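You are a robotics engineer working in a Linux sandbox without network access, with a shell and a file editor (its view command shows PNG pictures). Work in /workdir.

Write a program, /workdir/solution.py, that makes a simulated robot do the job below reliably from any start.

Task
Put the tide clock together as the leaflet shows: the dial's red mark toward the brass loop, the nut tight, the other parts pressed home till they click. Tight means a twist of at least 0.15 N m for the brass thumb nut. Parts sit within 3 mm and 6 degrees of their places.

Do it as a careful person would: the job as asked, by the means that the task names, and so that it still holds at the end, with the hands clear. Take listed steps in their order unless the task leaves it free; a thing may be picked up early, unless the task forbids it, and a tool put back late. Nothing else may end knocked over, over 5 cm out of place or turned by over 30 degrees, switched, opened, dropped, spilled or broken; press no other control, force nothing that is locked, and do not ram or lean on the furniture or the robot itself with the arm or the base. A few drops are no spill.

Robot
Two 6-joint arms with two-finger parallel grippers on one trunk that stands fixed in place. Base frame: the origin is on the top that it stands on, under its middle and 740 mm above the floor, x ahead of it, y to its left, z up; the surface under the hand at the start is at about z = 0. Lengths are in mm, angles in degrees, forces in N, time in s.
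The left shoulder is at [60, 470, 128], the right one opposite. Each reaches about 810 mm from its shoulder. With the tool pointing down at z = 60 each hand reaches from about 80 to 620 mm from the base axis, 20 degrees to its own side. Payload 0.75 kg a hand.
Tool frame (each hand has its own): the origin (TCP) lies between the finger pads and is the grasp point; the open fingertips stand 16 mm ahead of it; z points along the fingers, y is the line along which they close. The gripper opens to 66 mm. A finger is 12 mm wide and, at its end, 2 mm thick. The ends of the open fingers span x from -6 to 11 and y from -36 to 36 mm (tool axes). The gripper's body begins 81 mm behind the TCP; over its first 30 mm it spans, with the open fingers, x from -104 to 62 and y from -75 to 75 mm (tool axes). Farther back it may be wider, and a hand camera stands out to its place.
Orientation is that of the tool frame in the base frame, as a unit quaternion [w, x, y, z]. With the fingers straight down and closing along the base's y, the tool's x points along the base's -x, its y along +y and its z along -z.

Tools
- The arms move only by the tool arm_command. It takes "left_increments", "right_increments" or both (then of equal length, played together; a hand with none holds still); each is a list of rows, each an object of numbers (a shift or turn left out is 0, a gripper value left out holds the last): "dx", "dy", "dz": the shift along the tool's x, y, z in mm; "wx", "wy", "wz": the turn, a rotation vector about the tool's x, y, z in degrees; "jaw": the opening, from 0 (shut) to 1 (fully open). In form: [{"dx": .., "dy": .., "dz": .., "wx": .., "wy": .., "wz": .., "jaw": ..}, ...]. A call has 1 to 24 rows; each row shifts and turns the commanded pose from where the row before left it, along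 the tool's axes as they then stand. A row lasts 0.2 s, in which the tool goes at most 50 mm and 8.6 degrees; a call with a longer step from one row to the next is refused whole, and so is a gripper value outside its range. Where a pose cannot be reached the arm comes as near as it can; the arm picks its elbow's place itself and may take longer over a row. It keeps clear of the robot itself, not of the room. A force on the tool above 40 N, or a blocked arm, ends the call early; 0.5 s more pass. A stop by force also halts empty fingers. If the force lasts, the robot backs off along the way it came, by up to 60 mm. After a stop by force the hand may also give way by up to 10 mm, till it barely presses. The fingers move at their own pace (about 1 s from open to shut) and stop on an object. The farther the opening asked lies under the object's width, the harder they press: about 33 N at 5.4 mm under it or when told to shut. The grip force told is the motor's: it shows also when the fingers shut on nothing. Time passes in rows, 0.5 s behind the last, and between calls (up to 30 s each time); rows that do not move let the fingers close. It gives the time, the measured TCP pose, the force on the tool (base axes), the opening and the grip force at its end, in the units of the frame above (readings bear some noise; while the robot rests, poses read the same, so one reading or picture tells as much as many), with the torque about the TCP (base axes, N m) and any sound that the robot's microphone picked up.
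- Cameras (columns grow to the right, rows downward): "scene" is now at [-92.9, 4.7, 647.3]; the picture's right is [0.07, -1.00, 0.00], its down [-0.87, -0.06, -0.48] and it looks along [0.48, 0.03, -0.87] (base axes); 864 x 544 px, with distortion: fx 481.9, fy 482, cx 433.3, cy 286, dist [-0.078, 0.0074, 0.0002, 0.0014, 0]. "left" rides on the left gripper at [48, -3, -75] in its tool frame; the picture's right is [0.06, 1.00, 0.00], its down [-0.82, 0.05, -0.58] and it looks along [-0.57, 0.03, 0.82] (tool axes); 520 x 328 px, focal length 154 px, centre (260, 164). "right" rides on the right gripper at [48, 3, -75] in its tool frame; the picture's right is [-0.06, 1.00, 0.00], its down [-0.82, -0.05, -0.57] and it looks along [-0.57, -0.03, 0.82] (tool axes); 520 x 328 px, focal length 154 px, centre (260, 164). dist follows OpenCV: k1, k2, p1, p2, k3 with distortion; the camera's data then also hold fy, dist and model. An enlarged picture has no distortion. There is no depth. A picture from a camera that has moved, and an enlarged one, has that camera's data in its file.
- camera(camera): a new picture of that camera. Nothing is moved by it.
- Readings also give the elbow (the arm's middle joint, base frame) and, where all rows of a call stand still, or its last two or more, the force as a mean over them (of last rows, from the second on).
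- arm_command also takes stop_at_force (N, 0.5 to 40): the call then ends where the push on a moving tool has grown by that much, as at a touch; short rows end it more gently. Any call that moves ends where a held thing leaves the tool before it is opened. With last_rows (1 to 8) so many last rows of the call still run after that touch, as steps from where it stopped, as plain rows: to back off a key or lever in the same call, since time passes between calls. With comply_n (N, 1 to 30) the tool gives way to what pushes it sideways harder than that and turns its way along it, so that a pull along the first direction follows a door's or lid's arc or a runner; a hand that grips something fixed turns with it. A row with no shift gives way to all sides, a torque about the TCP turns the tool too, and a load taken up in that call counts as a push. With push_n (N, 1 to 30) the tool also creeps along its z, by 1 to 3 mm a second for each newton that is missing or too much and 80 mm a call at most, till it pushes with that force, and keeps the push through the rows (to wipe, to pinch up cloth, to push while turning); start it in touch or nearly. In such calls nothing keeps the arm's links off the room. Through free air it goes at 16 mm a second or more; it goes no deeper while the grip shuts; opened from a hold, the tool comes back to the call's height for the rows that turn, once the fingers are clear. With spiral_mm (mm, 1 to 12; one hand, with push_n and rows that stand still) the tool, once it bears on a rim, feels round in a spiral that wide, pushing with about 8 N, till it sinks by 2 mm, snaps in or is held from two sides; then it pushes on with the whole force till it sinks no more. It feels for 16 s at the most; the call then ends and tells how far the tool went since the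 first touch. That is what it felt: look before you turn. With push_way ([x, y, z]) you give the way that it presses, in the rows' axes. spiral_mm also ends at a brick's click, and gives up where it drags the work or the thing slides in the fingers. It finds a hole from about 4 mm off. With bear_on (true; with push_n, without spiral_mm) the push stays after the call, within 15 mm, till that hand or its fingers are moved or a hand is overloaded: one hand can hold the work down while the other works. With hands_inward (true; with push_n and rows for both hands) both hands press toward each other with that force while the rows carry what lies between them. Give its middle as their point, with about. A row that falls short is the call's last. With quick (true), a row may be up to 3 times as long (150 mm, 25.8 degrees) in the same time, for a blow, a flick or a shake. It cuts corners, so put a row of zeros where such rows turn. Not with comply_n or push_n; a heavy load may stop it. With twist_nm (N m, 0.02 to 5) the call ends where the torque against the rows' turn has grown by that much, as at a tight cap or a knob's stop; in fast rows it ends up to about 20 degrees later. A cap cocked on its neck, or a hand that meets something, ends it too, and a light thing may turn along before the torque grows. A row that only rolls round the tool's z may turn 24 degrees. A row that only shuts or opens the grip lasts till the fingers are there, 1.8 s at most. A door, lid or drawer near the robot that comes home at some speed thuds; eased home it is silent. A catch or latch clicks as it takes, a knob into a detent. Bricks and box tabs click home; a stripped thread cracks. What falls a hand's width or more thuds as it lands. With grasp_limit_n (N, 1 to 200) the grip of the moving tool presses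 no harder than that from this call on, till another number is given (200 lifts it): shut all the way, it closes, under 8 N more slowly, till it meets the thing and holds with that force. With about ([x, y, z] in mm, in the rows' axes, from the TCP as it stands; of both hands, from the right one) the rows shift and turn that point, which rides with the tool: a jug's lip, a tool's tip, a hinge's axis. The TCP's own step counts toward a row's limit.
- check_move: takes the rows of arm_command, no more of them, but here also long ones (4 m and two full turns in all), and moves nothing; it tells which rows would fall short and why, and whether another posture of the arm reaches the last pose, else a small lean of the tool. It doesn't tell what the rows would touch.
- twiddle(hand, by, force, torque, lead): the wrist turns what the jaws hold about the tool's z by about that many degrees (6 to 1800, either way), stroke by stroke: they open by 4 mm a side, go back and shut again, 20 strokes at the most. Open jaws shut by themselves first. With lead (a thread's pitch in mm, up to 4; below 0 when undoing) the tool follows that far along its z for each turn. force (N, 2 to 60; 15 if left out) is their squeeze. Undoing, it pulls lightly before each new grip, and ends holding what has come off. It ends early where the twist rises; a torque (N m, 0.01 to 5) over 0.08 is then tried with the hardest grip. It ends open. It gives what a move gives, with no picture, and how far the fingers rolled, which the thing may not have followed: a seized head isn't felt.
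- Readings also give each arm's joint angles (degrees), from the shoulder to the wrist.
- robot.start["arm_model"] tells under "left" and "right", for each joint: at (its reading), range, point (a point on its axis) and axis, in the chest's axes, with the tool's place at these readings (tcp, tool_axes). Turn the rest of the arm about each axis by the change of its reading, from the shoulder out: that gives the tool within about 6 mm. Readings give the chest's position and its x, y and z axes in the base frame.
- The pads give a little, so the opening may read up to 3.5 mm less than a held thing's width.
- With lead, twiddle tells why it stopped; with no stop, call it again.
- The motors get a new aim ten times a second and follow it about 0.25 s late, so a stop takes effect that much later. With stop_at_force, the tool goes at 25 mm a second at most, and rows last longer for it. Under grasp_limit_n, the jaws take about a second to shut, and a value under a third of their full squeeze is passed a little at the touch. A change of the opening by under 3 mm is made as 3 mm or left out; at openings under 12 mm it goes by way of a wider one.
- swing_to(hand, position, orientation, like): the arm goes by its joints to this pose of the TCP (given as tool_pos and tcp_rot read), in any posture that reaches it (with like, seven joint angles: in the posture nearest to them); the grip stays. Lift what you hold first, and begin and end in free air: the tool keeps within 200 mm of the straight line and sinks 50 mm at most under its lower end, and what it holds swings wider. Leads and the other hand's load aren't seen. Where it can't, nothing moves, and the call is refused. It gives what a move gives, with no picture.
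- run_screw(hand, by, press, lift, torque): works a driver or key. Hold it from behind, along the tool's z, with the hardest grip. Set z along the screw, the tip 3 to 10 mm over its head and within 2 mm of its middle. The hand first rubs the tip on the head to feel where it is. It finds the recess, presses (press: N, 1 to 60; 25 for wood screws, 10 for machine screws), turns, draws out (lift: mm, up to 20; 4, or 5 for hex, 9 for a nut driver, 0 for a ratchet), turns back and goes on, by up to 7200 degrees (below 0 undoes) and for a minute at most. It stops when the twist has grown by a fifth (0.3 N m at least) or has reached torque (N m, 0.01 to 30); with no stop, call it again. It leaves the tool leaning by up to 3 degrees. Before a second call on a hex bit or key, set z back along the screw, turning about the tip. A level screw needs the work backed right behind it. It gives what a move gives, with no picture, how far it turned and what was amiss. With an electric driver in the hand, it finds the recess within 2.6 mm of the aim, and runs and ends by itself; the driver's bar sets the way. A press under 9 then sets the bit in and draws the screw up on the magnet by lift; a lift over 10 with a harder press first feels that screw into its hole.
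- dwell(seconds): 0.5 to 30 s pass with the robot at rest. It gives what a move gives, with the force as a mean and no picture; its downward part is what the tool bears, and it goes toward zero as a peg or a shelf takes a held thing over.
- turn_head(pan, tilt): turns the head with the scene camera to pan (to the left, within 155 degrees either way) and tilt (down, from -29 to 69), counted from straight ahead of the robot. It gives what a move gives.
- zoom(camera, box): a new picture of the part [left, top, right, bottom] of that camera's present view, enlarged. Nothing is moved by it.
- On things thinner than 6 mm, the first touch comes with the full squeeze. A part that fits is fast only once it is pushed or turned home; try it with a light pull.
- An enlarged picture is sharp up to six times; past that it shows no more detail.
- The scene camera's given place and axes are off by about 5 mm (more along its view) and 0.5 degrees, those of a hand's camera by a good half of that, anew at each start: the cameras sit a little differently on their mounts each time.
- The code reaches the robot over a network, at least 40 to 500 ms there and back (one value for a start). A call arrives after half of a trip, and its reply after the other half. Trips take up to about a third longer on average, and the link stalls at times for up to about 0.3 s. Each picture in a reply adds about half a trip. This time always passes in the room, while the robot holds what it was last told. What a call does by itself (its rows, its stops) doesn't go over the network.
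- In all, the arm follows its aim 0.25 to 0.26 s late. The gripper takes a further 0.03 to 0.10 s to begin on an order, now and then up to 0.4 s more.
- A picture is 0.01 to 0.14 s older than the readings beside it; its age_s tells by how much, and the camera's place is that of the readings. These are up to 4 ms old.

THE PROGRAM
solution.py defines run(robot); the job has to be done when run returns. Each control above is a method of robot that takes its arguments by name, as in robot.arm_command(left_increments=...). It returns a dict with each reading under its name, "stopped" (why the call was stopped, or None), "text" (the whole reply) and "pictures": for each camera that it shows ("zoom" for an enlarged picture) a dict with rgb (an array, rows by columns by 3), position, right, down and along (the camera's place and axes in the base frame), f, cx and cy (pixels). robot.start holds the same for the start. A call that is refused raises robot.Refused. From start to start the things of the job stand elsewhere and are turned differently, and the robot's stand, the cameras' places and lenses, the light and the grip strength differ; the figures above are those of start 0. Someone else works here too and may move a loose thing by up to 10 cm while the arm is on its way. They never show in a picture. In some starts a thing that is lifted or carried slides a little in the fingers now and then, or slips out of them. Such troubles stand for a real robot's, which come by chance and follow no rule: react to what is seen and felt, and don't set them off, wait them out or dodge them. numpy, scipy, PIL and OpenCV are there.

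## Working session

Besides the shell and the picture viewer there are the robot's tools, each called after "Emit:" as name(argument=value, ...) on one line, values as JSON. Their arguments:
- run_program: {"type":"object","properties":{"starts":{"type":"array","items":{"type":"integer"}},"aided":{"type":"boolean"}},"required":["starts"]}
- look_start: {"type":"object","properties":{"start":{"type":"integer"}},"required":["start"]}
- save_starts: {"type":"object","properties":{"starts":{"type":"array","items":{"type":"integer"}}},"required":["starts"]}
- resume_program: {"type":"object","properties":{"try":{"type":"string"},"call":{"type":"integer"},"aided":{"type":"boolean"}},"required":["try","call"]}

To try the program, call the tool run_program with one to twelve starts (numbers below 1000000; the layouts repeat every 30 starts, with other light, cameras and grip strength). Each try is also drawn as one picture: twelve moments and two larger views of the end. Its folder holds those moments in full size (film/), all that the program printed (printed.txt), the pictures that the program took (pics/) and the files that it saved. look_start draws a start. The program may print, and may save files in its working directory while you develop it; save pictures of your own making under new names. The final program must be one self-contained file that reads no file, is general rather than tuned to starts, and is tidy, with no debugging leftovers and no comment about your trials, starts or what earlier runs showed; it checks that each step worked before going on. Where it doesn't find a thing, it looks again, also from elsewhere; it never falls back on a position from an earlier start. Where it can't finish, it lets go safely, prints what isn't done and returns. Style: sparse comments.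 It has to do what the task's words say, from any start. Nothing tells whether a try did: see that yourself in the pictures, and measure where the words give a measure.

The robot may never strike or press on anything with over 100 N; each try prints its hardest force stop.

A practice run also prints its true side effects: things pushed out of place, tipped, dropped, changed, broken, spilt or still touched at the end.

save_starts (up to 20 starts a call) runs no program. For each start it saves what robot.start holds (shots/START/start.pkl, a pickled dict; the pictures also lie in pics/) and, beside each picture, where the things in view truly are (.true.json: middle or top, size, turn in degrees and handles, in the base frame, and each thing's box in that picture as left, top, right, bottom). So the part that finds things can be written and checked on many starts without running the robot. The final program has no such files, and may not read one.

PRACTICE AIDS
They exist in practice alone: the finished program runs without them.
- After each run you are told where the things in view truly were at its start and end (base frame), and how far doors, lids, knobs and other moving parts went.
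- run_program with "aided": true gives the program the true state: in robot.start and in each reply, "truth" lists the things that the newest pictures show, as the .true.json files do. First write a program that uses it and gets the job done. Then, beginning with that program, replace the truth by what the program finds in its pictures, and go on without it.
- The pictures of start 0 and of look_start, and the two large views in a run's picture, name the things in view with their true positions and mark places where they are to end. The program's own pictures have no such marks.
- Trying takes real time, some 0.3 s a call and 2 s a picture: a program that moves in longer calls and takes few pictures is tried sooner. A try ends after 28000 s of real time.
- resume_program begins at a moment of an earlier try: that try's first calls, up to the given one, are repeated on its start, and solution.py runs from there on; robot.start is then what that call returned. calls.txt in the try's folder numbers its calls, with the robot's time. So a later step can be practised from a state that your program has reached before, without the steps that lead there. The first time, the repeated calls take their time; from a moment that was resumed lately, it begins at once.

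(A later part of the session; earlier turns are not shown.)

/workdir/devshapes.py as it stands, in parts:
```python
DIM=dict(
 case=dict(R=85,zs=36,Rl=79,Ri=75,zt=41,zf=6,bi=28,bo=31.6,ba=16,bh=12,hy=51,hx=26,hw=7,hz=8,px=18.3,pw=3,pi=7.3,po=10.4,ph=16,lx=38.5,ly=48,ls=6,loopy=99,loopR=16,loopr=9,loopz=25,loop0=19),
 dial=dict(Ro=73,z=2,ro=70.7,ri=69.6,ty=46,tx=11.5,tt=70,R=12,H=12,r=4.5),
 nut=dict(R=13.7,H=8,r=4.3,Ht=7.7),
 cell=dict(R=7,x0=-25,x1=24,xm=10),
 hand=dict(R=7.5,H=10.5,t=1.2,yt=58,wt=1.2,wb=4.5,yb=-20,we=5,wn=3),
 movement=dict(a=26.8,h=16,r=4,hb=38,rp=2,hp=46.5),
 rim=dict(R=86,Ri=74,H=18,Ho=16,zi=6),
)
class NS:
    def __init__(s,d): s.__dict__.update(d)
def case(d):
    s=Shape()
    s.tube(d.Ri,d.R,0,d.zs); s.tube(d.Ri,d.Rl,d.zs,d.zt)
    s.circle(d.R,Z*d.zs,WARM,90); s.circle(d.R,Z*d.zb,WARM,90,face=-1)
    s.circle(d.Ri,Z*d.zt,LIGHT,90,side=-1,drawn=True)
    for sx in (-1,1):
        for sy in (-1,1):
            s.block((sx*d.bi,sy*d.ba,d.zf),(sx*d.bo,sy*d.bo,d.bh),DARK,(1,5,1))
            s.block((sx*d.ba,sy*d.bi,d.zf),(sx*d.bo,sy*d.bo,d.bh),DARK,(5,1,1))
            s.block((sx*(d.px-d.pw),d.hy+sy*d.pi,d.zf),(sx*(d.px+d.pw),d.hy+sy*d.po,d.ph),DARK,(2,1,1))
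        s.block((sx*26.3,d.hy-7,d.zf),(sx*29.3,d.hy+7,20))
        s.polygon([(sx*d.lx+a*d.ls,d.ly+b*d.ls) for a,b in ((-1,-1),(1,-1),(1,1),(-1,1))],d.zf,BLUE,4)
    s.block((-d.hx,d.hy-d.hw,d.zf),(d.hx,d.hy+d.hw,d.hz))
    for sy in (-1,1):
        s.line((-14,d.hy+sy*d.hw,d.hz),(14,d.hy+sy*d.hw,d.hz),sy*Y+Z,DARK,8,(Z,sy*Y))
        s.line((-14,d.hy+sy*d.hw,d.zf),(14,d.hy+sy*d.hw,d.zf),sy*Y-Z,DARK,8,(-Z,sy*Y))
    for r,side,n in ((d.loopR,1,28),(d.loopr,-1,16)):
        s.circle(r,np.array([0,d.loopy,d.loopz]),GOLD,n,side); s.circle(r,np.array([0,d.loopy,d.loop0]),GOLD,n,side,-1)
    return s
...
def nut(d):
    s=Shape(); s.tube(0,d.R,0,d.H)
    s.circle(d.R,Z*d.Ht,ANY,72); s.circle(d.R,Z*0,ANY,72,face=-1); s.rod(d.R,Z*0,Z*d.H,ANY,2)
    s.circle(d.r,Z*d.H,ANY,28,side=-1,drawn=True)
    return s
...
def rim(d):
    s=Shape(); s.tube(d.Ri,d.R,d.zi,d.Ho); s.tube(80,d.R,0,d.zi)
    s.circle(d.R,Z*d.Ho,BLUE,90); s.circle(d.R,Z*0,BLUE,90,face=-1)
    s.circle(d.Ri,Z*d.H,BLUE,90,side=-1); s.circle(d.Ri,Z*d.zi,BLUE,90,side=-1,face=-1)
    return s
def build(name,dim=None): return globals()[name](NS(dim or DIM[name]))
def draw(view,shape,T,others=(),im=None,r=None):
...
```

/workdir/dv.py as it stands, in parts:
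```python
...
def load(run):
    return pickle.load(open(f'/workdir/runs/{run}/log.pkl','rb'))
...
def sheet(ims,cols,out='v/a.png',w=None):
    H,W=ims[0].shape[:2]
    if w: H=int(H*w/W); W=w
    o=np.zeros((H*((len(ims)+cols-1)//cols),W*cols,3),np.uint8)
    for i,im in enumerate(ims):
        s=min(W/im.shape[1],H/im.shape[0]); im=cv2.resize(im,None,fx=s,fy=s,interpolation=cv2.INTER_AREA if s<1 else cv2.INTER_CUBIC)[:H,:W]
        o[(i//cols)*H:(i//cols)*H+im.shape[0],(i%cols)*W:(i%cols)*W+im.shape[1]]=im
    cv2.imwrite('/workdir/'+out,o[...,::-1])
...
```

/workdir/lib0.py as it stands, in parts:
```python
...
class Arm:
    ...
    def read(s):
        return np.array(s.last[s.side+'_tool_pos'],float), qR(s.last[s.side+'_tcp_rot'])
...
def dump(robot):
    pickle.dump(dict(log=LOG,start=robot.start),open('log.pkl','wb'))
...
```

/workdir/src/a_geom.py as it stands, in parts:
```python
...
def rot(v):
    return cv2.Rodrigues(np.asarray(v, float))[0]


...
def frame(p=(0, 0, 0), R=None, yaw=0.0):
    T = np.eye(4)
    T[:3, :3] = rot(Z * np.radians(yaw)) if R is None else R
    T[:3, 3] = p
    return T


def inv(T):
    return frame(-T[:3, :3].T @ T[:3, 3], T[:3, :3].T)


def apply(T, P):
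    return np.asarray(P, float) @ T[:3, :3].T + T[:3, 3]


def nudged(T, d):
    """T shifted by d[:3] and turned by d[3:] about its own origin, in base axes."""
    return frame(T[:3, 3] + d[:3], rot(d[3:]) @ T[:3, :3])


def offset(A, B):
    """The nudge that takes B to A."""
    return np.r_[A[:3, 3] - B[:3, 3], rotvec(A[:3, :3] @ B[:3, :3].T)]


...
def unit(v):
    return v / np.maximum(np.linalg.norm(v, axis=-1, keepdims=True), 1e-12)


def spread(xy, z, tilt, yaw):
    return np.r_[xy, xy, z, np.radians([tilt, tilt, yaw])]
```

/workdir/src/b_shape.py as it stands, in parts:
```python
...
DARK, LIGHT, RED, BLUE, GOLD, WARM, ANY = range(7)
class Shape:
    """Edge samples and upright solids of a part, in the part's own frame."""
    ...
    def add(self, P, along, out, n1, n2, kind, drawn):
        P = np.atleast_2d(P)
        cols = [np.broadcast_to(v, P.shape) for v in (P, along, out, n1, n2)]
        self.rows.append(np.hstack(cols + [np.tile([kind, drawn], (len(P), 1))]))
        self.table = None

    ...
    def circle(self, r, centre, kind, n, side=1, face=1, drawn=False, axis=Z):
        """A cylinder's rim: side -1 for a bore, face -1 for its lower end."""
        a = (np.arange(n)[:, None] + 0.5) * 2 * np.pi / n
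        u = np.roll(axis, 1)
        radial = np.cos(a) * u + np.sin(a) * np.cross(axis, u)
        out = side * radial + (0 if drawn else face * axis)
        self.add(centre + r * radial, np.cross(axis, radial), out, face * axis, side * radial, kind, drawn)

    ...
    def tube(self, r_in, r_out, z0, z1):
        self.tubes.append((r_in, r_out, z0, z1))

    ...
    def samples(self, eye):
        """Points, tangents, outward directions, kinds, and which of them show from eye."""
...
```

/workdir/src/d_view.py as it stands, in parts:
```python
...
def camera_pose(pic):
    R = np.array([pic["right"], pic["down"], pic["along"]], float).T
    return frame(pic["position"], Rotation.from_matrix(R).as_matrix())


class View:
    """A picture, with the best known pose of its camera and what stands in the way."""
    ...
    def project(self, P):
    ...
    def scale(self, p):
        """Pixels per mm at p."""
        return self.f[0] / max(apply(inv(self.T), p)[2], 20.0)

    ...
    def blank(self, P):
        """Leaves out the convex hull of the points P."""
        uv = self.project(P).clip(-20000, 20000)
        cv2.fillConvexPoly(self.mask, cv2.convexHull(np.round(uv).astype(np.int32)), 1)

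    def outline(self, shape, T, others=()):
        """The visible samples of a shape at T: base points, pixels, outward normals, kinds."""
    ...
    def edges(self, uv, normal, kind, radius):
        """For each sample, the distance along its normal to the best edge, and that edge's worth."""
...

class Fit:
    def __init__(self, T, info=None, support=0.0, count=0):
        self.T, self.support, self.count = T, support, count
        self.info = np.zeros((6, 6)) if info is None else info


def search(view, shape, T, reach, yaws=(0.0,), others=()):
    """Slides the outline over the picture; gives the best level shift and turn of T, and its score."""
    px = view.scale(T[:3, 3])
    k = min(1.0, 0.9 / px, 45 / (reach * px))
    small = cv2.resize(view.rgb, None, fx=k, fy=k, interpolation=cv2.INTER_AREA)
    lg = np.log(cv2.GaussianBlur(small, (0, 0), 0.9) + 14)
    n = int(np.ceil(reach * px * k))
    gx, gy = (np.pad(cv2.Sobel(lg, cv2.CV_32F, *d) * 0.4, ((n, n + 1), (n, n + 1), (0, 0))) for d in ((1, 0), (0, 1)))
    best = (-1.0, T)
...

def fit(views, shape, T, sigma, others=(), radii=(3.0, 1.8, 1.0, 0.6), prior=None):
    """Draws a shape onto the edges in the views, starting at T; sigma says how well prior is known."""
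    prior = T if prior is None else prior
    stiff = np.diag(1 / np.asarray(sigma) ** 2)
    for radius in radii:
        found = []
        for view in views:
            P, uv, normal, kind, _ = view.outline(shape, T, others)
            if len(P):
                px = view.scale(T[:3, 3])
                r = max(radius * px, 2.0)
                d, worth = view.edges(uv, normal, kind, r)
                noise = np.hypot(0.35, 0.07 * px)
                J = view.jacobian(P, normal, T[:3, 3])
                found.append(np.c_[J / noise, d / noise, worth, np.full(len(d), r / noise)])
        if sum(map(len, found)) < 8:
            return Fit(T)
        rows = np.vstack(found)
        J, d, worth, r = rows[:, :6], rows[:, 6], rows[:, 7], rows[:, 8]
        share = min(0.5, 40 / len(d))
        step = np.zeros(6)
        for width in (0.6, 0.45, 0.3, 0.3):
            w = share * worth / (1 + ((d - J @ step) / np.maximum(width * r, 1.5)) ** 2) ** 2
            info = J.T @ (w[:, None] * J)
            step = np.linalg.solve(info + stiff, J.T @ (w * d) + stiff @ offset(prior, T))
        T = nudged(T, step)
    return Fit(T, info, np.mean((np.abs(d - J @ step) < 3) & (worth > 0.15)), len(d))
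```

```bash
cd /workdir; python3 - <<'E'
import re
s=open('src/d_view.py').read()
a=s.index('class Fit:'); b=s.index('def search(')
s=s[:a]+'''class Fit:
    """What pictures say about a pose: rows @ (nudge of T) = values, each with unit noise."""

    def __init__(self, T, rows=np.zeros((0, 6)), values=np.zeros(0), support=0.0, count=0):
        self.T, self.rows, self.values, self.support, self.count = T, rows, values, support, count


'''+s[b:]
a=s.index('def fit(')
s=s[:a]+'''def fit(view, shape, T, prior, cov, others=(), radii=(3.0, 1.8, 1.0, 0.6)):
    """Draws a shape onto the edges in the view, starting at T; cov says how well prior is known."""
    stiff = np.linalg.inv(cov + np.diag(spread(0.01, 0.01, 0.01, 0.01) ** 2))
    for radius in radii:
        P, uv, normal, kind, _ = view.outline(shape, T, others)
        if len(P) < 8:
            return Fit(T)
        px = view.scale(T[:3, 3])
        r, noise = max(radius * px, 2.0), np.hypot(0.35, 0.07 * px)
        d, worth = view.edges(uv, normal, kind, r)
        J, d = view.jacobian(P, normal, T[:3, 3]) / noise, d / noise
        step = np.zeros(6)
        for width in (0.6, 0.45, 0.3, 0.3):
            w = min(0.5, 40 / len(d)) * worth / (1 + ((d - J @ step) / max(width * r / noise, 1.5)) ** 2) ** 2
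            step = np.linalg.solve(J.T @ (w[:, None] * J) + stiff, J.T @ (w * d) + stiff @ offset(prior, T))
        T = nudged(T, step)
    left = d - J @ step
    Q, rows = np.linalg.qr(np.sqrt(w)[:, None] * J)
    return Fit(T, rows, Q.T @ (np.sqrt(w) * left), np.mean((np.abs(left) < 3) & (worth > 0.15)), len(d))
'''
open('src/d_view.py','w').write(s)
s=open('devshapes.py').read()
a=s.index('DIM=dict('); b=s.index('class NS')
s=s[:a]+'''DIM=dict(
 case=dict(R=85,zs=36,Rb=85,zb=3.7,Rl=79,Ri=74.46,zt=41,zf=11.3,bi=27.7,bo=30.96,ba=16.13,bh=17.6,hy=50.56,hx=26,hw=7.45,hz=12.7,px=18.02,pw=2.94,pi=7.44,po=10.38,ph=17.7,lx=38.02,ly=47.52,ls=6.03,loopy=99,loopR=15.9,loopr=8.83,loopz=32.8,loop0=28.3),
 dial=dict(z=3,ro=70.79,ri=69.7,ty=45.02,tx=11.67,tt=69.67,R=11.9,H=12,r=4.45),
 nut=dict(R=13.6,H=8,r=4.27,Ht=7.4,zb=0),
 cell=dict(R=6.85,x0=-25,x1=23.6,xm=8.85),
 hand=dict(R=7.44,H=11.1,t=1.1,yt=58.1,wt=1.49,wb=4.2,yb=-20,we=5.29,wn=3.54),
 movement=dict(a=26.6,h=17,r=4,hb=36.4,rp=2,hp=46),
 rim=dict(R=86,Rb=86,zb=1,Ri=74,Rj=74,H=18,Ho=16,zi=6),
 fingers=dict(bx=8.28,bz=15.84,at=1.72,cx=-1.56,cz=15.73,dx=14.42,dy=15.62,ex=-12.35,ey=2.95),
)
'''+s[b:]
s=s.replace("s.circle(d.R,Z*d.zb,WARM,90,face=-1)","s.circle(d.Rb,Z*d.zb,WARM,90,face=-1)")
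s=s.replace("s=Shape(); s.tube(0,d.R,0,d.H)\n    s.circle(d.R,Z*d.Ht,ANY,72); s.circle(d.R,Z*0,ANY,72,face=-1)","s=Shape(); s.tube(0,d.R,0,d.Ht)\n    s.circle(d.R,Z*d.Ht,ANY,72); s.circle(d.R,Z*d.zb,ANY,72,face=-1)")
s=s.replace("s.circle(d.R,Z*0,BLUE,90,face=-1)","s.circle(d.Rb,Z*d.zb,BLUE,90,face=-1)").replace("s.circle(d.Ri,Z*d.zi,BLUE","s.circle(d.Rj,Z*d.zi,BLUE").replace("s.tube(d.Ri,d.R,d.zi,d.Ho); s.tube(80,d.R,0,d.zi)","s.tube(76,84,d.zi+1,d.Ho-1)")
open('devshapes.py','w').write(s)
E
cat > src/e_belief.py <<'E'


# ---------------------------------------------------------------- what is where

def about(p, origin):
    """Turns a nudge about p into the same nudge about origin."""
    M = np.eye(6)
    M[:3, 3:] = np.cross(np.eye(3), origin - p).T
    return M


class Belief:
    """One Kalman filter for the arms' errors, the cameras' places and the parts' poses."""

    def __init__(self):
        self.P, self.members = np.zeros((0, 0)), []

    def enrol(self, member, n):
        self.members.append(member)
        self.P = np.pad(self.P, (0, n))
        return slice(len(self.P) - n, len(self.P))

    def loosen(self, slot, sigma, keep=1.0):
        self.P[slot] *= keep
        self.P[:, slot] *= keep
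        self.P[slot, slot] += np.diag(np.square(sigma))

    def between(self, body, camera):
        origin = body.T[:3, 3]
        return body.jacobian(origin) - camera.jacobian(origin)

    def doubt(self, body, camera):
        H = self.between(body, camera)
        return H @ self.P @ H.T

    def weigh(self, body, camera, found):
        A = found.rows
        H, y = A @ self.between(body, camera), found.values + A @ offset(found.T, body.T)
        S = H @ self.P @ H.T + np.eye(len(A)) + (A * spread(0.1, 0.2, 0.08, 0.08) ** 2) @ A.T
        return H, y, np.linalg.inv(S)

    def surprise(self, body, camera, found):
        _, y, W = self.weigh(body, camera, found)
        return y @ W @ y

    def learn(self, body, camera, found):
        H, y, W = self.weigh(body, camera, found)
        gain = self.P @ H.T @ W
        self.P -= gain @ H @ self.P
        self.P = (self.P + self.P.T) / 2
        change = gain @ y
        for member in self.members:
            member.correct(change[member.slot])


class Body:
    """A part or a camera. It rides on its parent, if it has one."""

    def __init__(self, belief, T, sigma, parent=None):
        self.belief, self.slot = belief, belief.enrol(self, 6)
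        self.put(T, sigma, parent)

    def put(self, local, sigma, parent=None):
        self.local, self.parent = local, parent
        self.belief.loosen(self.slot, sigma, keep=0.0)

    def correct(self, d):
        self.local = nudged(self.local, d)

    @property
    def T(self):
        return self.parent.T @ self.local if self.parent else self.local

    def jacobian(self, origin):
        J = self.parent.jacobian(origin) if self.parent else np.zeros((6, len(self.belief.P)))
        R = self.parent.T[:3, :3] if self.parent else np.eye(3)
        J[:, self.slot] = about(self.T[:3, 3], origin) @ np.kron(np.eye(2), R)
        return J


class Chain:
    """The kinematics of one arm."""
    JOINTS = [0, 1, 3, 4, 5, 6]

    def __init__(self, start, side):
        model, chest = start["arm_model"][side], np.array(start["chest position"])
        self.at, self.range = (np.radians(np.array(model[k], float)[self.JOINTS]) for k in ("at", "range"))
        self.points = np.array(model["point"])[self.JOINTS] + chest
        self.axes = unit(np.array(model["axis"], float)[self.JOINTS])
        self.tool = frame(model["tcp"] + chest, Rotation.from_matrix(np.transpose(model["tool_axes"])).as_matrix())

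    def forward(self, q):
        """The tool's pose and its nudge for a turn of each joint."""
        T, axes, points = np.eye(4), [], []
        for axis, point, angle in zip(self.axes, self.points, q - self.at):
            axes.append(T[:3, :3] @ axis)
            points.append(apply(T, point))
            R = rot(axis * angle)
            T = T @ frame(point - R @ point, R)
        T = T @ self.tool
        return T, np.hstack([np.cross(axes, T[:3, 3] - points), axes]).T

    def inverse(self, goal, q):
        """The joint angles for goal that lie nearest to q, or None."""
        for _ in range(40):
            T, J = self.forward(q)
            step = np.linalg.lstsq(J, offset(goal, T), rcond=None)[0]
            q = q + step * min(1.0, 0.3 / max(np.abs(step).max(), 1e-9))
            if np.abs(step).max() < 1e-6:
                return q
        return None
E
cat > dev.py <<'E'
import os
from dv import *
for f in ['src/a_geom.py','src/b_shape.py','src/d_view.py','src/e_belief.py','devshapes.py','devmore.py']: exec(open('/workdir/'+f).read())
E
git -C /workdir status 2>/dev/null | head -1
cat > devmore.py <<'E'
MOUNT=dict(left=frame([47.66,-2.95,-75.58],rot(np.radians([-28.08,-26.45,83.61]))),right=frame([47.64,2.66,-74.93],rot(np.radians([-26.88,-28.51,90.22]))))
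def fingers(d,w):
    s=Shape(); s.hides=lambda P,eye,margin=0: np.zeros(len(P),bool)
    for sy in (-1,1):
        y=lambda v:sy*(w/2+v)
        A,B,C=(d.bx,y(d.at),d.bz),(d.bx,y(0),d.bz),(d.cx,y(0),d.cz)
        Dd=(d.dx,y(d.dy),-15);E=(d.ex,y(d.ey),-15)
        for a,b,out,n in ((A,Dd,X+Z,14),(A,B,X+Z,2),(B,C,-sy*Y+Z,10),(C,E,-sy*Y-X,14)):
            a=np.array(a);b=np.array(b); t=(np.arange(n)[:,None]+1.)/(n+1)
            s.add(a+t*(b-a),unit(b-a),out,-Z,-Z,DARK,True)
    return s
def mask_fingers(view,Ttool,w):
    for sy in (-1,1):
        P=np.array([(9.5,-0.7,16.5),(9.5,3,16.5),(-3,-0.7,16.5),(15.5,17,-14),(-14,2,-15),(-26,5,-50),(20,32,-40),(-26,32,-50)],float)
        P[:,1]=sy*(w/2+P[:,1]); view.blank(apply(Ttool,P))
        P=np.array([(23,2,-25),(23,32,-25),(23,2,-62),(23,32,-62),(-20,4,-50),(-20,32,-50)],float)
        P[:,1]=sy*(w/2+P[:,1]); view.blank(apply(Ttool,P))
def read_pose(r,side):
    w,x,y,z=r[side+'_tcp_rot']; return frame(r[side+'_tool_pos'],Rotation.from_quat([x,y,z,w]).as_matrix())
NAMES=dict(case='tide clock case',dial='tide dial',cell='clock cell',movement='clock movement',nut='brass thumb nut',hand='red clock hand',rim='blue clock rim')
def true_pose(things,name):
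    t=[t for t in things if t['name']==NAMES[name]]
    if not t: return None
    t=t[0]; T=frame((t['centre'][0],t['centre'][1],t['foot_top_z'][0]),yaw=t['yaw'])
    return T@frame((0,{'case':-15,'hand':-19}.get(name,0),0))
E
cat > t5.py <<'E'
from dev import *
import sys
class Tool:
    def __init__(s,B,start,side):
        s.ch=Chain(start,side); s.belief=B; s.slot=B.enrol(s,12); s.e=np.zeros(12); s.side=side
        B.loosen(s.slot,np.r_[np.radians([1,1,1,2,2,3]),spread(2,2,1,1)])
        s.q=s.ch.inverse(read_pose(start,side),s.ch.at)
    def correct(s,d): s.e+=d
    def moved(s,r):
        q=s.ch.inverse(read_pose(r,s.side),np.radians(np.array(r[s.side+'_joint angles'])[Chain.JOINTS])); s.q=q
        sl=slice(s.slot.start+6,s.slot.stop); s.e[6:]*=0.5; s.belief.loosen(sl,spread(2,2,1,1)*.87,.5)
    @property
    def T(s): return nudged(s.ch.forward(s.q+s.e[:6])[0],s.e[6:])
    def jacobian(s,o):
        T,Jq=s.ch.forward(s.q+s.e[:6]); J=np.zeros((6,len(s.belief.P))); J[:,s.slot]=about(T[:3,3],o)@np.hstack([Jq,np.eye(6)]); return J
out={}
for run in ['009_start0','009_start1','009_start2']:
    D=load(run); st=D['start']; B=Belief()
    tools={s:Tool(B,st,s) for s in('left','right')}
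    cams={s:Body(B,MOUNT[s],spread(2.5,3,.3,.3),tools[s]) for s in tools}
    cams['scene']=Body(B,camera_pose(D['log'][0]['pic']),spread(6,6,.6,.6))
    parts={n:Body(B,true_pose(st['truth'],n),spread(.5,.05,.02,.5)) for n in NAMES}
    obs=[];ims=[]
    for e in D['log'][1:]:
        side=e.get('side','scene'); cam=cams[side]
        if side!='scene': tools[side].moved(e['read'])
        v=View(e['pic'],cam.T)
        if e['tag']=='fingers':
            body=tools[side]; sh=fingers(NS(DIM['fingers']),66)
        else:
            body=parts[e['tag']]; sh=build(e['tag'])
            if side!='scene': mask_fingers(v,tools[side].T,66)
        cov=B.doubt(body,cam); reach=3*np.sqrt(np.trace(cov[:3,:3]))+2; sy=np.degrees(np.sqrt(cov[5,5]))
        T0=body.T
        if e['tag']!='fingers': T0,sc=search(v,sh,body.T,reach,np.arange(-2,3)*sy if sy>1 and e['tag'] not in('rim','nut') else (0,))
        f=fit(v,sh,T0,body.T,cov,radii=(4,3,2,2,1.4,1,.6))
        su=B.surprise(body,cam,f); d=offset(f.T,body.T)
        ok=f.support>.5 and su<60
        if not ok or '-v' in sys.argv: print(run,side,e['tag'],'sup %.2f n %d chi %.1f'%(f.support,f.count,su),d[:3],np.degrees(d[3:]))
        if not ok: ims.append(draw(v,sh,f.T))
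        if ok:
            obs.append(dict(side=side,tag=e['tag'],rel=inv(cam.T)@f.T,fit=f,camT=cam.T,q=None if side=='scene' else tools[side].q.copy(),e=e,tool=None if side=='scene' else tools[side].T))
            B.learn(body,cam,f)
    for s in tools: print(s,'dq',np.degrees(tools[s].e[:6]),'mount',offset(cams[s].local,MOUNT[s])*[1,1,1,57,57,57])
    print('scene',offset(cams['scene'].T,camera_pose(D['log'][0]['pic']))*[1,1,1,57,57,57])
    out[run]=(obs,st)
    if ims: sheet(ims[:12],4,f'v/{run}.png',w=400)
pickle.dump({k:([{**o,'fit':o['fit'].__dict__} for o in v[0]],v[1]) for k,v in out.items()},open('obs9.pkl','wb'))
E
python3 t5.py
```

```text
009_start0 left movement sup 0.02 n 111 chi 31.2 [-10.73  -6.62  -3.54] [-1.93  2.46  0.93]
009_start0 left movement sup 0.01 n 111 chi 17.1 [5.99 6.74 5.  ] [ 1.4  -1.21 -0.05]
009_start0 left movement sup 0.00 n 112 chi 0.0 [0. 0. 0.] [-0. -0. -0.]
009_start0 left movement sup 0.00 n 111 chi 0.1 [ 0.04  0.18 -0.1 ] [ 0.03 -0.    0.01]
left dq [-0.9  -0.21  0.26  2.32 -0.15 -2.05] mount [-2.33 -0.54  2.65 -0.02  0.02 -0.15]
right dq [ 1.35  0.13 -0.02 -2.27 -1.49 -2.59] mount [ 2.44  1.78 -1.41 -0.17 -0.06  0.2 ]
scene [-0.21 -1.56  8.72  0.59  0.38  0.36]
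left dq [-0.88 -0.7   0.75  3.26 -1.46  2.89] mount [-0.63 -2.25  0.85 -0.05 -0.43 -0.32]
right dq [-0.22  0.39 -0.6  -0.54  1.87 -1.75] mount [-1.06  0.78 -0.15 -0.26 -0.15  0.28]
scene [ 1.85 -3.74  0.81  0.38 -0.23 -0.42]
left dq [-0.67 -0.68  0.91  2.98 -1.74  0.14] mount [ 1.    0.77 -1.26 -0.12 -0.23 -0.08]
right dq [ 0.17 -0.3   0.45  1.42 -1.58 -2.7 ] mount [-1.3   1.69 -1.09  0.   -0.34  0.01]
scene [ 2.93 -4.63 -7.63  0.15  0.53 -0.06]
```

```bash
cd /workdir; cat > t6.py <<'E'
from dev import *
from scipy.optimize import least_squares
O=pickle.load(open('obs9.pkl','rb'))
def torques(ch,q):
    # gravity levers for point masses at elbow, wrist, hand
    T,J=ch.forward(q)
    Tq=np.eye(4); pts=[];axs=[]
    for axis,point,angle in zip(ch.axes,ch.points,q-ch.at):
        axs.append(Tq[:3,:3]@axis); pts.append(apply(Tq,point)); R=rot(axis*angle); Tq=Tq@frame(point-R@point,R)
    masses=[(1,(pts[1]+pts[2])/2,.8),(2,(pts[2]+pts[4])/2,.8),(5,apply(T,[0,0,-110]),.9)]
    return np.array([sum(m*np.cross(p-pts[i],-Z)@axs[i] for k,p,m in masses if k>=i) for i in range(6)])*9.81e-3
for run,(obs,st) in O.items():
  for side in ('left','right'):
    ch=Chain(st,side)
    ob=[o for o in obs if o['side']==side and o['tag'] in('case','dial','rim')]
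    fin=[o for o in obs if o['side']==side and o['tag']=='fingers'][0]
    names=sorted({o['tag'] for o in ob})
    for o in ob:
        f=o['fit']; A=f['rows']; S=np.diag(1/spread(20,20,5,5)**2)
        d=np.linalg.solve(A.T@A+S,A.T@f['values']); o['m']=inv(o['camT'])@nudged(f['T'],d); o['tau']=torques(ch,o['q'])
    prev=ch.at
    for o in [o for o in obs if o['side']==side]:
        dq=o['q']-prev; o['dir']=np.tanh(dq/np.radians(.5)); prev=o['q']
    M0=inv(fin['rel'])
    for model in ('dq','dq+base','dq+sag','dq+sag+base','dq+sag+base+dir'):
        def res(x,raw=False):
            dq=np.radians(x[:6]); M=nudged(M0,np.r_[x[6:9],np.radians(x[9:12])]); sag=x[12:15]*('sag' in model); base=np.r_[x[15:18],np.radians(x[18:20]),0]*('base' in model); dr=x[20:26]*('dir' in model)
            out=[]
            for o in ob:
                i=26+3*names.index(o['tag']); Tob=nudged(true_pose(st['truth'],o['tag']),np.r_[x[i:i+2],0,0,0,np.radians(x[i+2])])
                q=o['q']+dq+np.radians(np.array([0,sag[0],sag[1],0,sag[2],0])*o['tau']+dr*o['dir'])
                Tt=ch.forward(q)[0]; sh=frame(ch.points[0]); Tt=nudged(sh,base)@inv(sh)@Tt
                Tm=Tt@M@o['m']; d=offset(Tm,Tob)
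                if o['tag']=='rim': d[5]=0; d[3:5]=np.cross(Z,Tm[:3,2])[:2]
                out.append(np.r_[d[:3],np.degrees(d[3:])])
            out=np.array(out)
            if raw: return out
            return np.r_[(out/[.7,.7,.7,.25,.25,.25]).ravel(),x[:6]/3,x[6:9]/.3,x[9:12]/.3,x[12:15]/1,x[15:18]/4,x[18:20]/1,x[20:26]/1,x[26:]/.5]
        r=least_squares(res,np.zeros(26+3*len(names))); e=res(r.x,True)
        print(run,side,'%-16s'%model,e.std(0),'dq',r.x[:6], *(['sag',r.x[12:15]] if 'sag' in model else []),*(['base',r.x[15:20]] if 'base' in model else []),*(['dir',r.x[20:26]] if 'dir' in model else []))
        if model=='dq+sag+base' and run=='009_start0' and side=='left': print(e)
E
python3 t6.py
```

```text
009_start0 left dq               [0.23 0.24 0.19 0.09 0.1  0.05] dq [-0.88 -0.35  0.48  2.29 -0.43 -2.09]
009_start0 left dq+base          [0.22 0.24 0.12 0.08 0.09 0.06] dq [-0.53 -0.28  0.43  2.15 -0.48 -1.95] base [ 1.3   1.84  0.33 -0.1   0.12]
009_start0 left dq+sag           [0.23 0.24 0.14 0.08 0.09 0.05] dq [-0.88 -0.2   0.61  2.29 -0.4  -2.12] sag [-0.01 -0.06 -0.33]
009_start0 left dq+sag+base      [0.22 0.23 0.12 0.08 0.09 0.06] dq [-0.55 -0.25  0.64  2.2  -0.41 -1.96] sag [-0.   -0.08 -0.29] base [ 1.29  1.96  0.06 -0.06  0.07]
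[[-0.16  0.09 -0.12  0.08  0.1  -0.05]
 [ 0.   -0.02  0.01  0.08  0.02 -0.03]
 [ 1.04 -1.17  0.11 -0.16 -0.16 -0.07]
 [-0.23  0.08  0.11  0.14  0.12 -0.04]
 [-0.1  -0.05 -0.09  0.02  0.06  0.09]
 [ 0.02 -0.14 -0.15  0.02 -0.05  0.01]
 [-0.03  0.19  0.08  0.11  0.    0.02]
 [ 0.02 -0.03  0.1  -0.05 -0.04 -0.04]
 [-0.32 -0.14  0.2  -0.01  0.04 -0.03]
 [-0.07  0.19  0.06  0.04 -0.03  0.05]
 [-0.19 -0.2   0.01 -0.08  0.05  0.11]
 [-0.18  0.14  0.1   0.07  0.04  0.07]
 [ 0.02  0.14 -0.09  0.06 -0.   -0.01]
 [ 0.07  0.26 -0.17  0.13 -0.03 -0.02]
 [ 0.4  -0.29  0.26  0.06  0.18 -0.  ]
 [ 0.22  0.14  0.04  0.17  0.11  0.15]
 [ 0.2   0.07  0.15  0.21  0.24  0.04]
 [-0.06 -0.01 -0.03  0.08  0.14  0.08]
 [-0.03  0.24 -0.09 -0.01  0.01  0.13]
 [ 0.03 -0.09  0.19  0.08  0.07  0.01]
 [-0.21  0.09 -0.08 -0.01  0.07 -0.05]
 [-0.03  0.04 -0.17 -0.04 -0.03  0.  ]
 [ 0.23 -0.11  0.06 -0.04 -0.08 -0.04]
 [ 0.07  0.15 -0.11  0.03 -0.12  0.03]
 [-0.06  0.07 -0.07 -0.09  0.02 -0.07]
 [-0.03 -0.13  0.12 -0.07 -0.01 -0.06]
 [ 0.14 -0.14  0.22 -0.03 -0.1  -0.01]
 [ 0.09 -0.13 -0.1  -0.07  0.03 -0.03]
 [-0.15  0.16 -0.02 -0.09  0.08 -0.09]
 [-0.09  0.03  0.06 -0.1  -0.04 -0.05]
 [ 0.26  0.01 -0.03 -0.02 -0.05 -0.06]
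 [-0.08  0.26 -0.05 -0.04 -0.12 -0.06]
 [-0.28 -0.08 -0.03 -0.05 -0.05  0.  ]
 [ 0.01 -0.16 -0.03 -0.07  0.02  0.05]
 [-0.07 -0.03 -0.03 -0.09 -0.12 -0.02]
 [-0.05 -0.11  0.11 -0.04 -0.04  0.01]
 [-0.2   0.16 -0.17 -0.03  0.02 -0.01]
 [ 0.03  0.23 -0.07 -0.01 -0.05  0.06]
 [-0.11  0.08 -0.14 -0.01 -0.17  0.  ]
 [ 0.02 -0.    0.05 -0.05 -0.14 -0.03]
 [-0.18  0.18 -0.19 -0.04 -0.02  0.02]]
009_start0 left dq+sag+base+dir  [0.21 0.24 0.12 0.08 0.09 0.06] dq [-0.56 -0.24  0.6   2.19 -0.4  -1.97] sag [-0.   -0.07 -0.33] base [ 1.13  1.97  0.03 -0.07  0.09] dir [-0.   -0.    0.    0.01 -0.01  0.  ]
009_start0 right dq               [0.42 0.34 0.36 0.18 0.25 0.03] dq [ 1.49 -0.12  0.42 -2.56 -1.89 -2.46]
009_start0 right dq+base          [0.32 0.28 0.15 0.15 0.27 0.03] dq [ 0.85  0.16 -0.03 -2.41 -1.75 -2.9 ] base [-5.02  1.85 -0.41 -0.06 -0.14]
009_start0 right dq+sag           [0.43 0.34 0.25 0.19 0.26 0.03] dq [ 1.49 -0.35  0.47 -2.56 -1.93 -2.46] sag [0.02 0.01 0.05]
009_start0 right dq+sag+base      [0.36 0.27 0.14 0.12 0.25 0.03] dq [ 0.73  1.18 -0.54 -2.29 -1.77 -2.95] sag [-0.06  0.02  0.  ] base [-6.64  0.89  1.12 -0.07 -0.3 ]
009_start0 right dq+sag+base+dir  [0.36 0.24 0.13 0.13 0.25 0.03] dq [ 0.73  1.16 -0.28 -2.24 -1.66 -2.94] sag [-0.06 -0.07 -0.07] base [-6.42  0.88  0.44 -0.06 -0.37] dir [ 0.   -0.02 -0.02 -0.04 -0.03  0.01]
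009_start1 left dq               [0.26 0.46 0.35 0.11 0.07 0.06] dq [-0.88 -1.11  1.46  3.23 -2.09  2.73]
009_start1 left dq+base          [0.15 0.16 0.16 0.07 0.06 0.06] dq [-0.8  -0.96  0.28  2.9  -1.56  2.95] base [-3.42  2.41 -1.39  0.05  0.58]
009_start1 left dq+sag           [0.23 0.42 0.31 0.1  0.07 0.06] dq [-0.88 -0.82  1.13  3.23 -2.07  2.75] sag [-0.03  0.07 -0.9 ]
009_start1 left dq+sag+base      [0.13 0.15 0.16 0.07 0.06 0.06] dq [-0.78 -1.11  0.52  2.9  -1.53  2.97] sag [ 0.01 -0.05 -0.3 ] base [-3.06  2.39 -1.76  0.06  0.58]
009_start1 left dq+sag+base+dir  [0.13 0.15 0.15 0.07 0.06 0.05] dq [-0.78 -1.09  0.5   2.92 -1.54  2.97] sag [ 0.01 -0.04 -0.31] base [-2.94  2.38 -1.75  0.07  0.56] dir [ 0.    0.01  0.01 -0.01  0.01  0.01]
009_start1 right dq               [0.35 0.36 0.51 0.2  0.34 0.02] dq [-0.27  0.64 -0.99 -0.42  2.18 -1.67]
009_start1 right dq+base          [0.28 0.21 0.1  0.18 0.31 0.02] dq [ 0.   -0.84  0.04 -0.21  1.97 -1.72] base [ 5.09  0.38 -0.49 -0.69  0.41]
009_start1 right dq+sag           [0.34 0.36 0.25 0.2  0.35 0.02] dq [-0.26  1.1  -1.48 -0.42  2.3  -1.63] sag [-0.05  0.07  0.46]
009_start1 right dq+sag+base      [0.27 0.21 0.13 0.18 0.31 0.02] dq [ 0.03 -1.01 -0.12 -0.26  1.99 -1.68] sag [0.01 0.05 0.16] base [ 5.21  0.52 -0.74 -0.66  0.46]
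009_start1 right dq+sag+base+dir  [0.26 0.19 0.16 0.18 0.31 0.02] dq [ 0.01 -0.93 -0.79 -0.33  1.96 -1.6 ] sag [0.01 0.21 0.15] base [ 4.63  0.58 -0.36 -0.63  0.54] dir [-0.01  0.02  0.03  0.02  0.03  0.  ]
009_start2 left dq               [0.53 0.45 0.66 0.12 0.08 0.08] dq [-0.58 -1.1   1.58  2.87 -2.39 -0.05]
009_start2 left dq+base          [0.17 0.17 0.17 0.09 0.07 0.05] dq [-0.68 -0.05 -0.39  2.65 -1.69  0.02] base [-7.49  2.6  -0.65 -0.13  0.25]
009_start2 left dq+sag           [0.57 0.44 0.57 0.12 0.07 0.08] dq [-0.58 -1.56  2.39  2.86 -2.39 -0.05] sag [ 0.06 -0.21 -0.29]
009_start2 left dq+sag+base      [0.16 0.17 0.15 0.09 0.07 0.05] dq [-0.67 -0.47 -0.15  2.63 -1.64  0.05] sag [ 0.03 -0.04 -0.15] base [-6.99  2.38 -1.36 -0.13  0.27]
009_start2 left dq+sag+base+dir  [0.16 0.16 0.14 0.09 0.06 0.05] dq [-0.67 -0.41 -0.21  2.64 -1.59  0.02] sag [ 0.02 -0.03 -0.28] base [-6.99  2.35 -1.63 -0.12  0.27] dir [ 0.01  0.01  0.    0.01 -0.02 -0.01]
009_start2 right dq               [0.51 0.54 0.76 0.27 0.2  0.03] dq [ 0.17 -0.89  1.43  1.34 -2.61 -3.31]
009_start2 right dq+base          [0.21 0.28 0.13 0.26 0.21 0.02] dq [-0.15  0.3  -0.26  1.57 -2.12 -3.27] base [-5.72 -3.64 -0.41 -0.01 -0.28]
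009_start2 right dq+sag           [0.49 0.44 0.25 0.32 0.24 0.03] dq [ 0.15 -1.92  1.31  1.35 -2.84 -3.37] sag [ 0.1   0.13 -0.33]
009_start2 right dq+sag+base      [0.26 0.34 0.18 0.22 0.18 0.02] dq [-0.23  1.3  -0.38  1.63 -2.01 -3.23] sag [-0.05 -0.13  0.5 ] base [-7.44 -4.73  0.71  0.   -0.39]
009_start2 right dq+sag+base+dir  [0.22 0.31 0.18 0.22 0.18 0.04] dq [-0.22  1.31 -0.17  1.69 -1.84 -3.18] sag [-0.05 -0.22  0.37] base [-7.24 -4.88 -0.21 -0.   -0.46] dir [ 0.01 -0.01 -0.02 -0.02 -0.05 -0.06]
```

```bash
cd /workdir; cat > t7.py <<'E'
from dev import *
import sys
O=pickle.load(open('obs9.pkl','rb'))
class Vec:
    def __init__(s,B,name,fixed=()):
        s.name=name; s.keys=[k for k in DIM[name] if k not in fixed]; s.slot=B.enrol(s,len(s.keys)); B.loosen(s.slot,np.full(len(s.keys),1.5)); s.acc=np.zeros(len(s.keys))
    def correct(s,d):
        for k,v in zip(s.keys,d): DIM[s.name][k]+=v
class Tool:
    def __init__(s,B,start,side):
        s.ch=Chain(start,side); s.belief=B; s.slot=B.enrol(s,12); s.e=np.zeros(12); s.side=side
        B.loosen(s.slot,np.r_[np.radians([1,1,1,2,2,3]),spread(5,2,.5,.01)])
    def correct(s,d): s.e+=d
    @property
    def T(s):
        sh=frame(s.ch.points[0]); return nudged(sh,s.e[6:])@inv(sh)@s.ch.forward(s.q+s.e[:6])[0]
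    def jacobian(s,o):
        T,Jq=s.ch.forward(s.q+s.e[:6]); J=np.zeros((6,len(s.belief.P))); J[:,s.slot]=np.hstack([about(T[:3,3],o)@Jq,about(s.ch.points[0],o)]); return J
B=Belief(); V={n:Vec(B,n,dict(case=['Rl','hx'],fingers=['bx','bz'],cell=[]).get(n,())) for n in DIM}
items=[]
for run,(obs,st) in O.items():
    tools={s:Tool(B,st,s) for s in('left','right')}
    cams={s:Body(B,MOUNT[s],spread(2.5,3,.3,.3),tools[s]) for s in tools}
    cams['scene']=Body(B,camera_pose(obs[0]['e']['pic']),spread(6,6,.6,.6))
    parts={n:Body(B,true_pose(st['truth'],n),spread(.35,.02,.01,.35)) for n in NAMES}
    for o in obs: items.append((o,cams[o['side']],tools.get(o['side']),tools[o['side']] if o['tag']=='fingers' else parts[o['tag']]))
S0=np.linalg.inv(B.P); acc=np.zeros(len(S0))
mk=lambda n,d: fingers(NS(d),66) if n=='fingers' else build(n,d)
for it,radius in enumerate([0,0,2,1.5,1,1,.6,.6]):
    H=S0.copy(); g=-S0@acc; cache={n:[mk(n,DIM[n])]+[mk(n,{**DIM[n],k:DIM[n][k]+.05}) for k in V[n].keys] for n in DIM}; stat={}
    for o,cam,tool,body in items:
        if tool: tool.q=o['q']
        n=o['tag']; Hb=B.between(body,cam)
        Tm=cam.T@o['rel']
        if radius==0:
            f=o['fit']; Rr=np.kron(np.eye(2),o['camT'][:3,:3]@cam.T[:3,:3].T); A=f['rows']@Rr; y=f['values']+A@offset(Tm,body.T); Jall=A@Hb
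        else:
            v=View(o['e']['pic'],cam.T)
            if tool and n!='fingers': mask_fingers(v,o['tool'] if False else tool.T,66)
            sh=cache[n]; P,uv,nn,kind,keep=v.outline(sh[0],Tm); px=v.scale(Tm[:3,3]); r=max(radius*px,2.); d,w0=v.edges(uv,nn,kind,r); noise=np.hypot(.35,.07*px)
            Jp=v.jacobian(P,nn,Tm[:3,3])/noise; d=d/noise; eye=apply(inv(Tm),v.T[:3,3])
            Jd=np.stack([((v.project(apply(Tm,s.samples(eye)[0][keep]))-uv)*nn).sum(1)/.05 for s in sh[1:]],1)/noise
            w=.3*w0/(1+(d/max(.45*r/noise,1.5))**2)**2; sw=np.sqrt(w)[:,None]
            Q,R=np.linalg.qr(np.hstack([Jp,Jd])*sw); A=R[:,:6]; y=Q.T@(sw[:,0]*d)+A@offset(Tm,body.T); Jall=A@Hb; Jall[:,V[n].slot]+=R[:,6:]
            stat.setdefault(n,[]).append(np.mean((abs(d)<2)&(w0>.15)))
        C=np.diag((spread(.2,.15,.06,.05) if tool and n!='fingers' else spread(.03,.03,.01,.01))**2)
        W=np.linalg.inv(np.eye(len(A))+A@C@A.T); H+=Jall.T@W@Jall; g+=Jall.T@W@y
        o['_']=(A,y,Jall,C,W)
    dx=np.linalg.solve(H,g); acc+=dx
    for m in B.members: m.correct(dx[m.slot])
    for o,cam,tool,body in items:
        if tool: tool.q=o['q']
        A,y,Jall,C,W=o['_']
        if radius: o['rel']=inv(cam.T)@nudged(body.T,C@A.T@W@(y-Jall@dx))
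    print(it,{k:round(float(np.mean(v)),2) for k,v in stat.items()})
sd=np.sqrt(np.diag(np.linalg.inv(H)))
for n in DIM: print(n,' '.join(f'{k}={DIM[n][k]:.2f}({s:.2f})' for k,s in zip(V[n].keys,sd[V[n].slot])))
pickle.dump(DIM,open('dim.pkl','wb'))
for m in B.members:
    if isinstance(m,Tool): print(m.side,np.degrees(m.e[:6]),m.e[6:9],np.degrees(m.e[9:]))
ims=[]
for n in DIM:
    its=[i for i in items if i[0]['tag']==n]
    for o,cam,tool,body in (its[0],its[len(its)//2]):
        if tool: tool.q=o['q']
        v=View(o['e']['pic'],cam.T)
        if tool and n!='fingers': mask_fingers(v,tool.T,66)
        ims.append(draw(v,mk(n,DIM[n]),cam.T@o['rel']))
sheet(ims,4,w=470)
E
time python3 t7.py
```

```text
0 {}
1 {}
2 {'case': 0.91, 'dial': 0.95, 'rim': 0.91, 'movement': 0.75, 'nut': 0.67, 'cell': 0.89, 'hand': 0.89, 'fingers': 0.98}
3 {'case': 0.92, 'dial': 0.96, 'rim': 0.92, 'movement': 0.75, 'nut': 0.63, 'cell': 0.93, 'hand': 0.92, 'fingers': 0.97}
4 {'case': 0.92, 'dial': 0.96, 'rim': 0.93, 'movement': 0.76, 'nut': 0.64, 'cell': 0.92, 'hand': 0.93, 'fingers': 0.97}
5 {'case': 0.92, 'dial': 0.96, 'rim': 0.93, 'movement': 0.76, 'nut': 0.67, 'cell': 0.91, 'hand': 0.93, 'fingers': 0.98}
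6 {'case': 0.92, 'dial': 0.96, 'rim': 0.94, 'movement': 0.79, 'nut': 0.71, 'cell': 0.92, 'hand': 0.93, 'fingers': 0.98}
7 {'case': 0.92, 'dial': 0.96, 'rim': 0.96, 'movement': 0.79, 'nut': 0.74, 'cell': 0.9, 'hand': 0.93, 'fingers': 0.98}
case R=84.94(0.03) zs=35.63(0.14) Rb=85.03(0.05) zb=3.61(0.18) Ri=74.38(0.02) zt=40.61(0.13) zf=11.06(0.14) bi=27.69(0.02) bo=30.90(0.01) ba=16.25(0.02) bh=17.21(0.14) hy=50.54(0.02) hw=7.47(0.02) hz=12.21(0.16) px=18.00(0.02) pw=2.85(0.02) pi=7.55(0.04) po=10.32(0.03) ph=16.73(0.17) lx=38.00(0.02) ly=47.51(0.02) ls=6.11(0.01) loopy=99.06(0.04) loopR=15.80(0.03) loopr=8.87(0.03) loopz=32.37(0.15) loop0=27.75(0.15)
dial z=2.83(0.17) ro=70.81(0.02) ri=69.66(0.02) ty=45.09(0.02) tx=11.65(0.03) tt=69.72(0.07) R=11.82(0.01) H=11.54(0.17) r=4.35(0.01)
nut R=13.49(0.03) H=7.52(0.21) r=4.28(0.01) Ht=7.09(0.22) zb=-0.56(0.21)
cell R=6.80(0.02) x0=-24.94(0.22) x1=23.57(0.22) xm=8.90(0.22)
hand R=7.42(0.02) H=11.14(0.15) t=1.03(0.10) yt=58.31(0.08) wt=1.40(0.02) wb=4.10(0.02) yb=-20.02(0.04) we=5.19(0.04) wn=3.46(0.05)
movement a=26.76(0.02) h=16.61(0.12) r=3.88(0.02) hb=36.93(0.20) rp=2.00(0.03) hp=45.18(0.14)
rim R=85.97(0.04) Rb=85.84(0.06) zb=-0.39(0.21) Ri=75.91(0.05) Rj=73.92(0.03) H=17.71(0.19) Ho=15.56(0.17) zi=5.38(0.17)
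fingers at=2.14(0.19) cx=-1.57(0.08) cz=15.74(0.16) dx=14.44(0.37) dy=15.72(1.30) ex=-11.96(0.66) ey=2.71(0.34)
left [-0.69 -0.04  0.26  2.2  -0.45 -1.89] [-0.17  1.66 -0.28] [-0.16 -0.01  0.  ]
right [ 0.71  0.04  0.1  -2.32 -1.94 -3.13] [-5.74  1.72 -0.95] [-0.14 -0.16  0.  ]
left [-1.   -0.65  0.14  2.9  -1.6   2.91] [-5.16  1.77 -1.21] [-0.06  0.45  0.  ]
right [ 0.11  0.12 -0.15 -0.32  2.03 -1.65] [6.04 0.12 0.11] [-0.   0.1  0. ]
left [-0.89  0.03 -0.31  2.77 -1.69  0.04] [-7.6   1.73 -1.62] [-0.18  0.02  0.  ]
right [-0.41  0.21 -0.08  1.63 -2.35 -3.25] [-7.55 -2.52 -0.61] [-0.06 -0.27 -0.  ]
real	0m53.094s
user	1m35.325s
sys	0m0.552s
```

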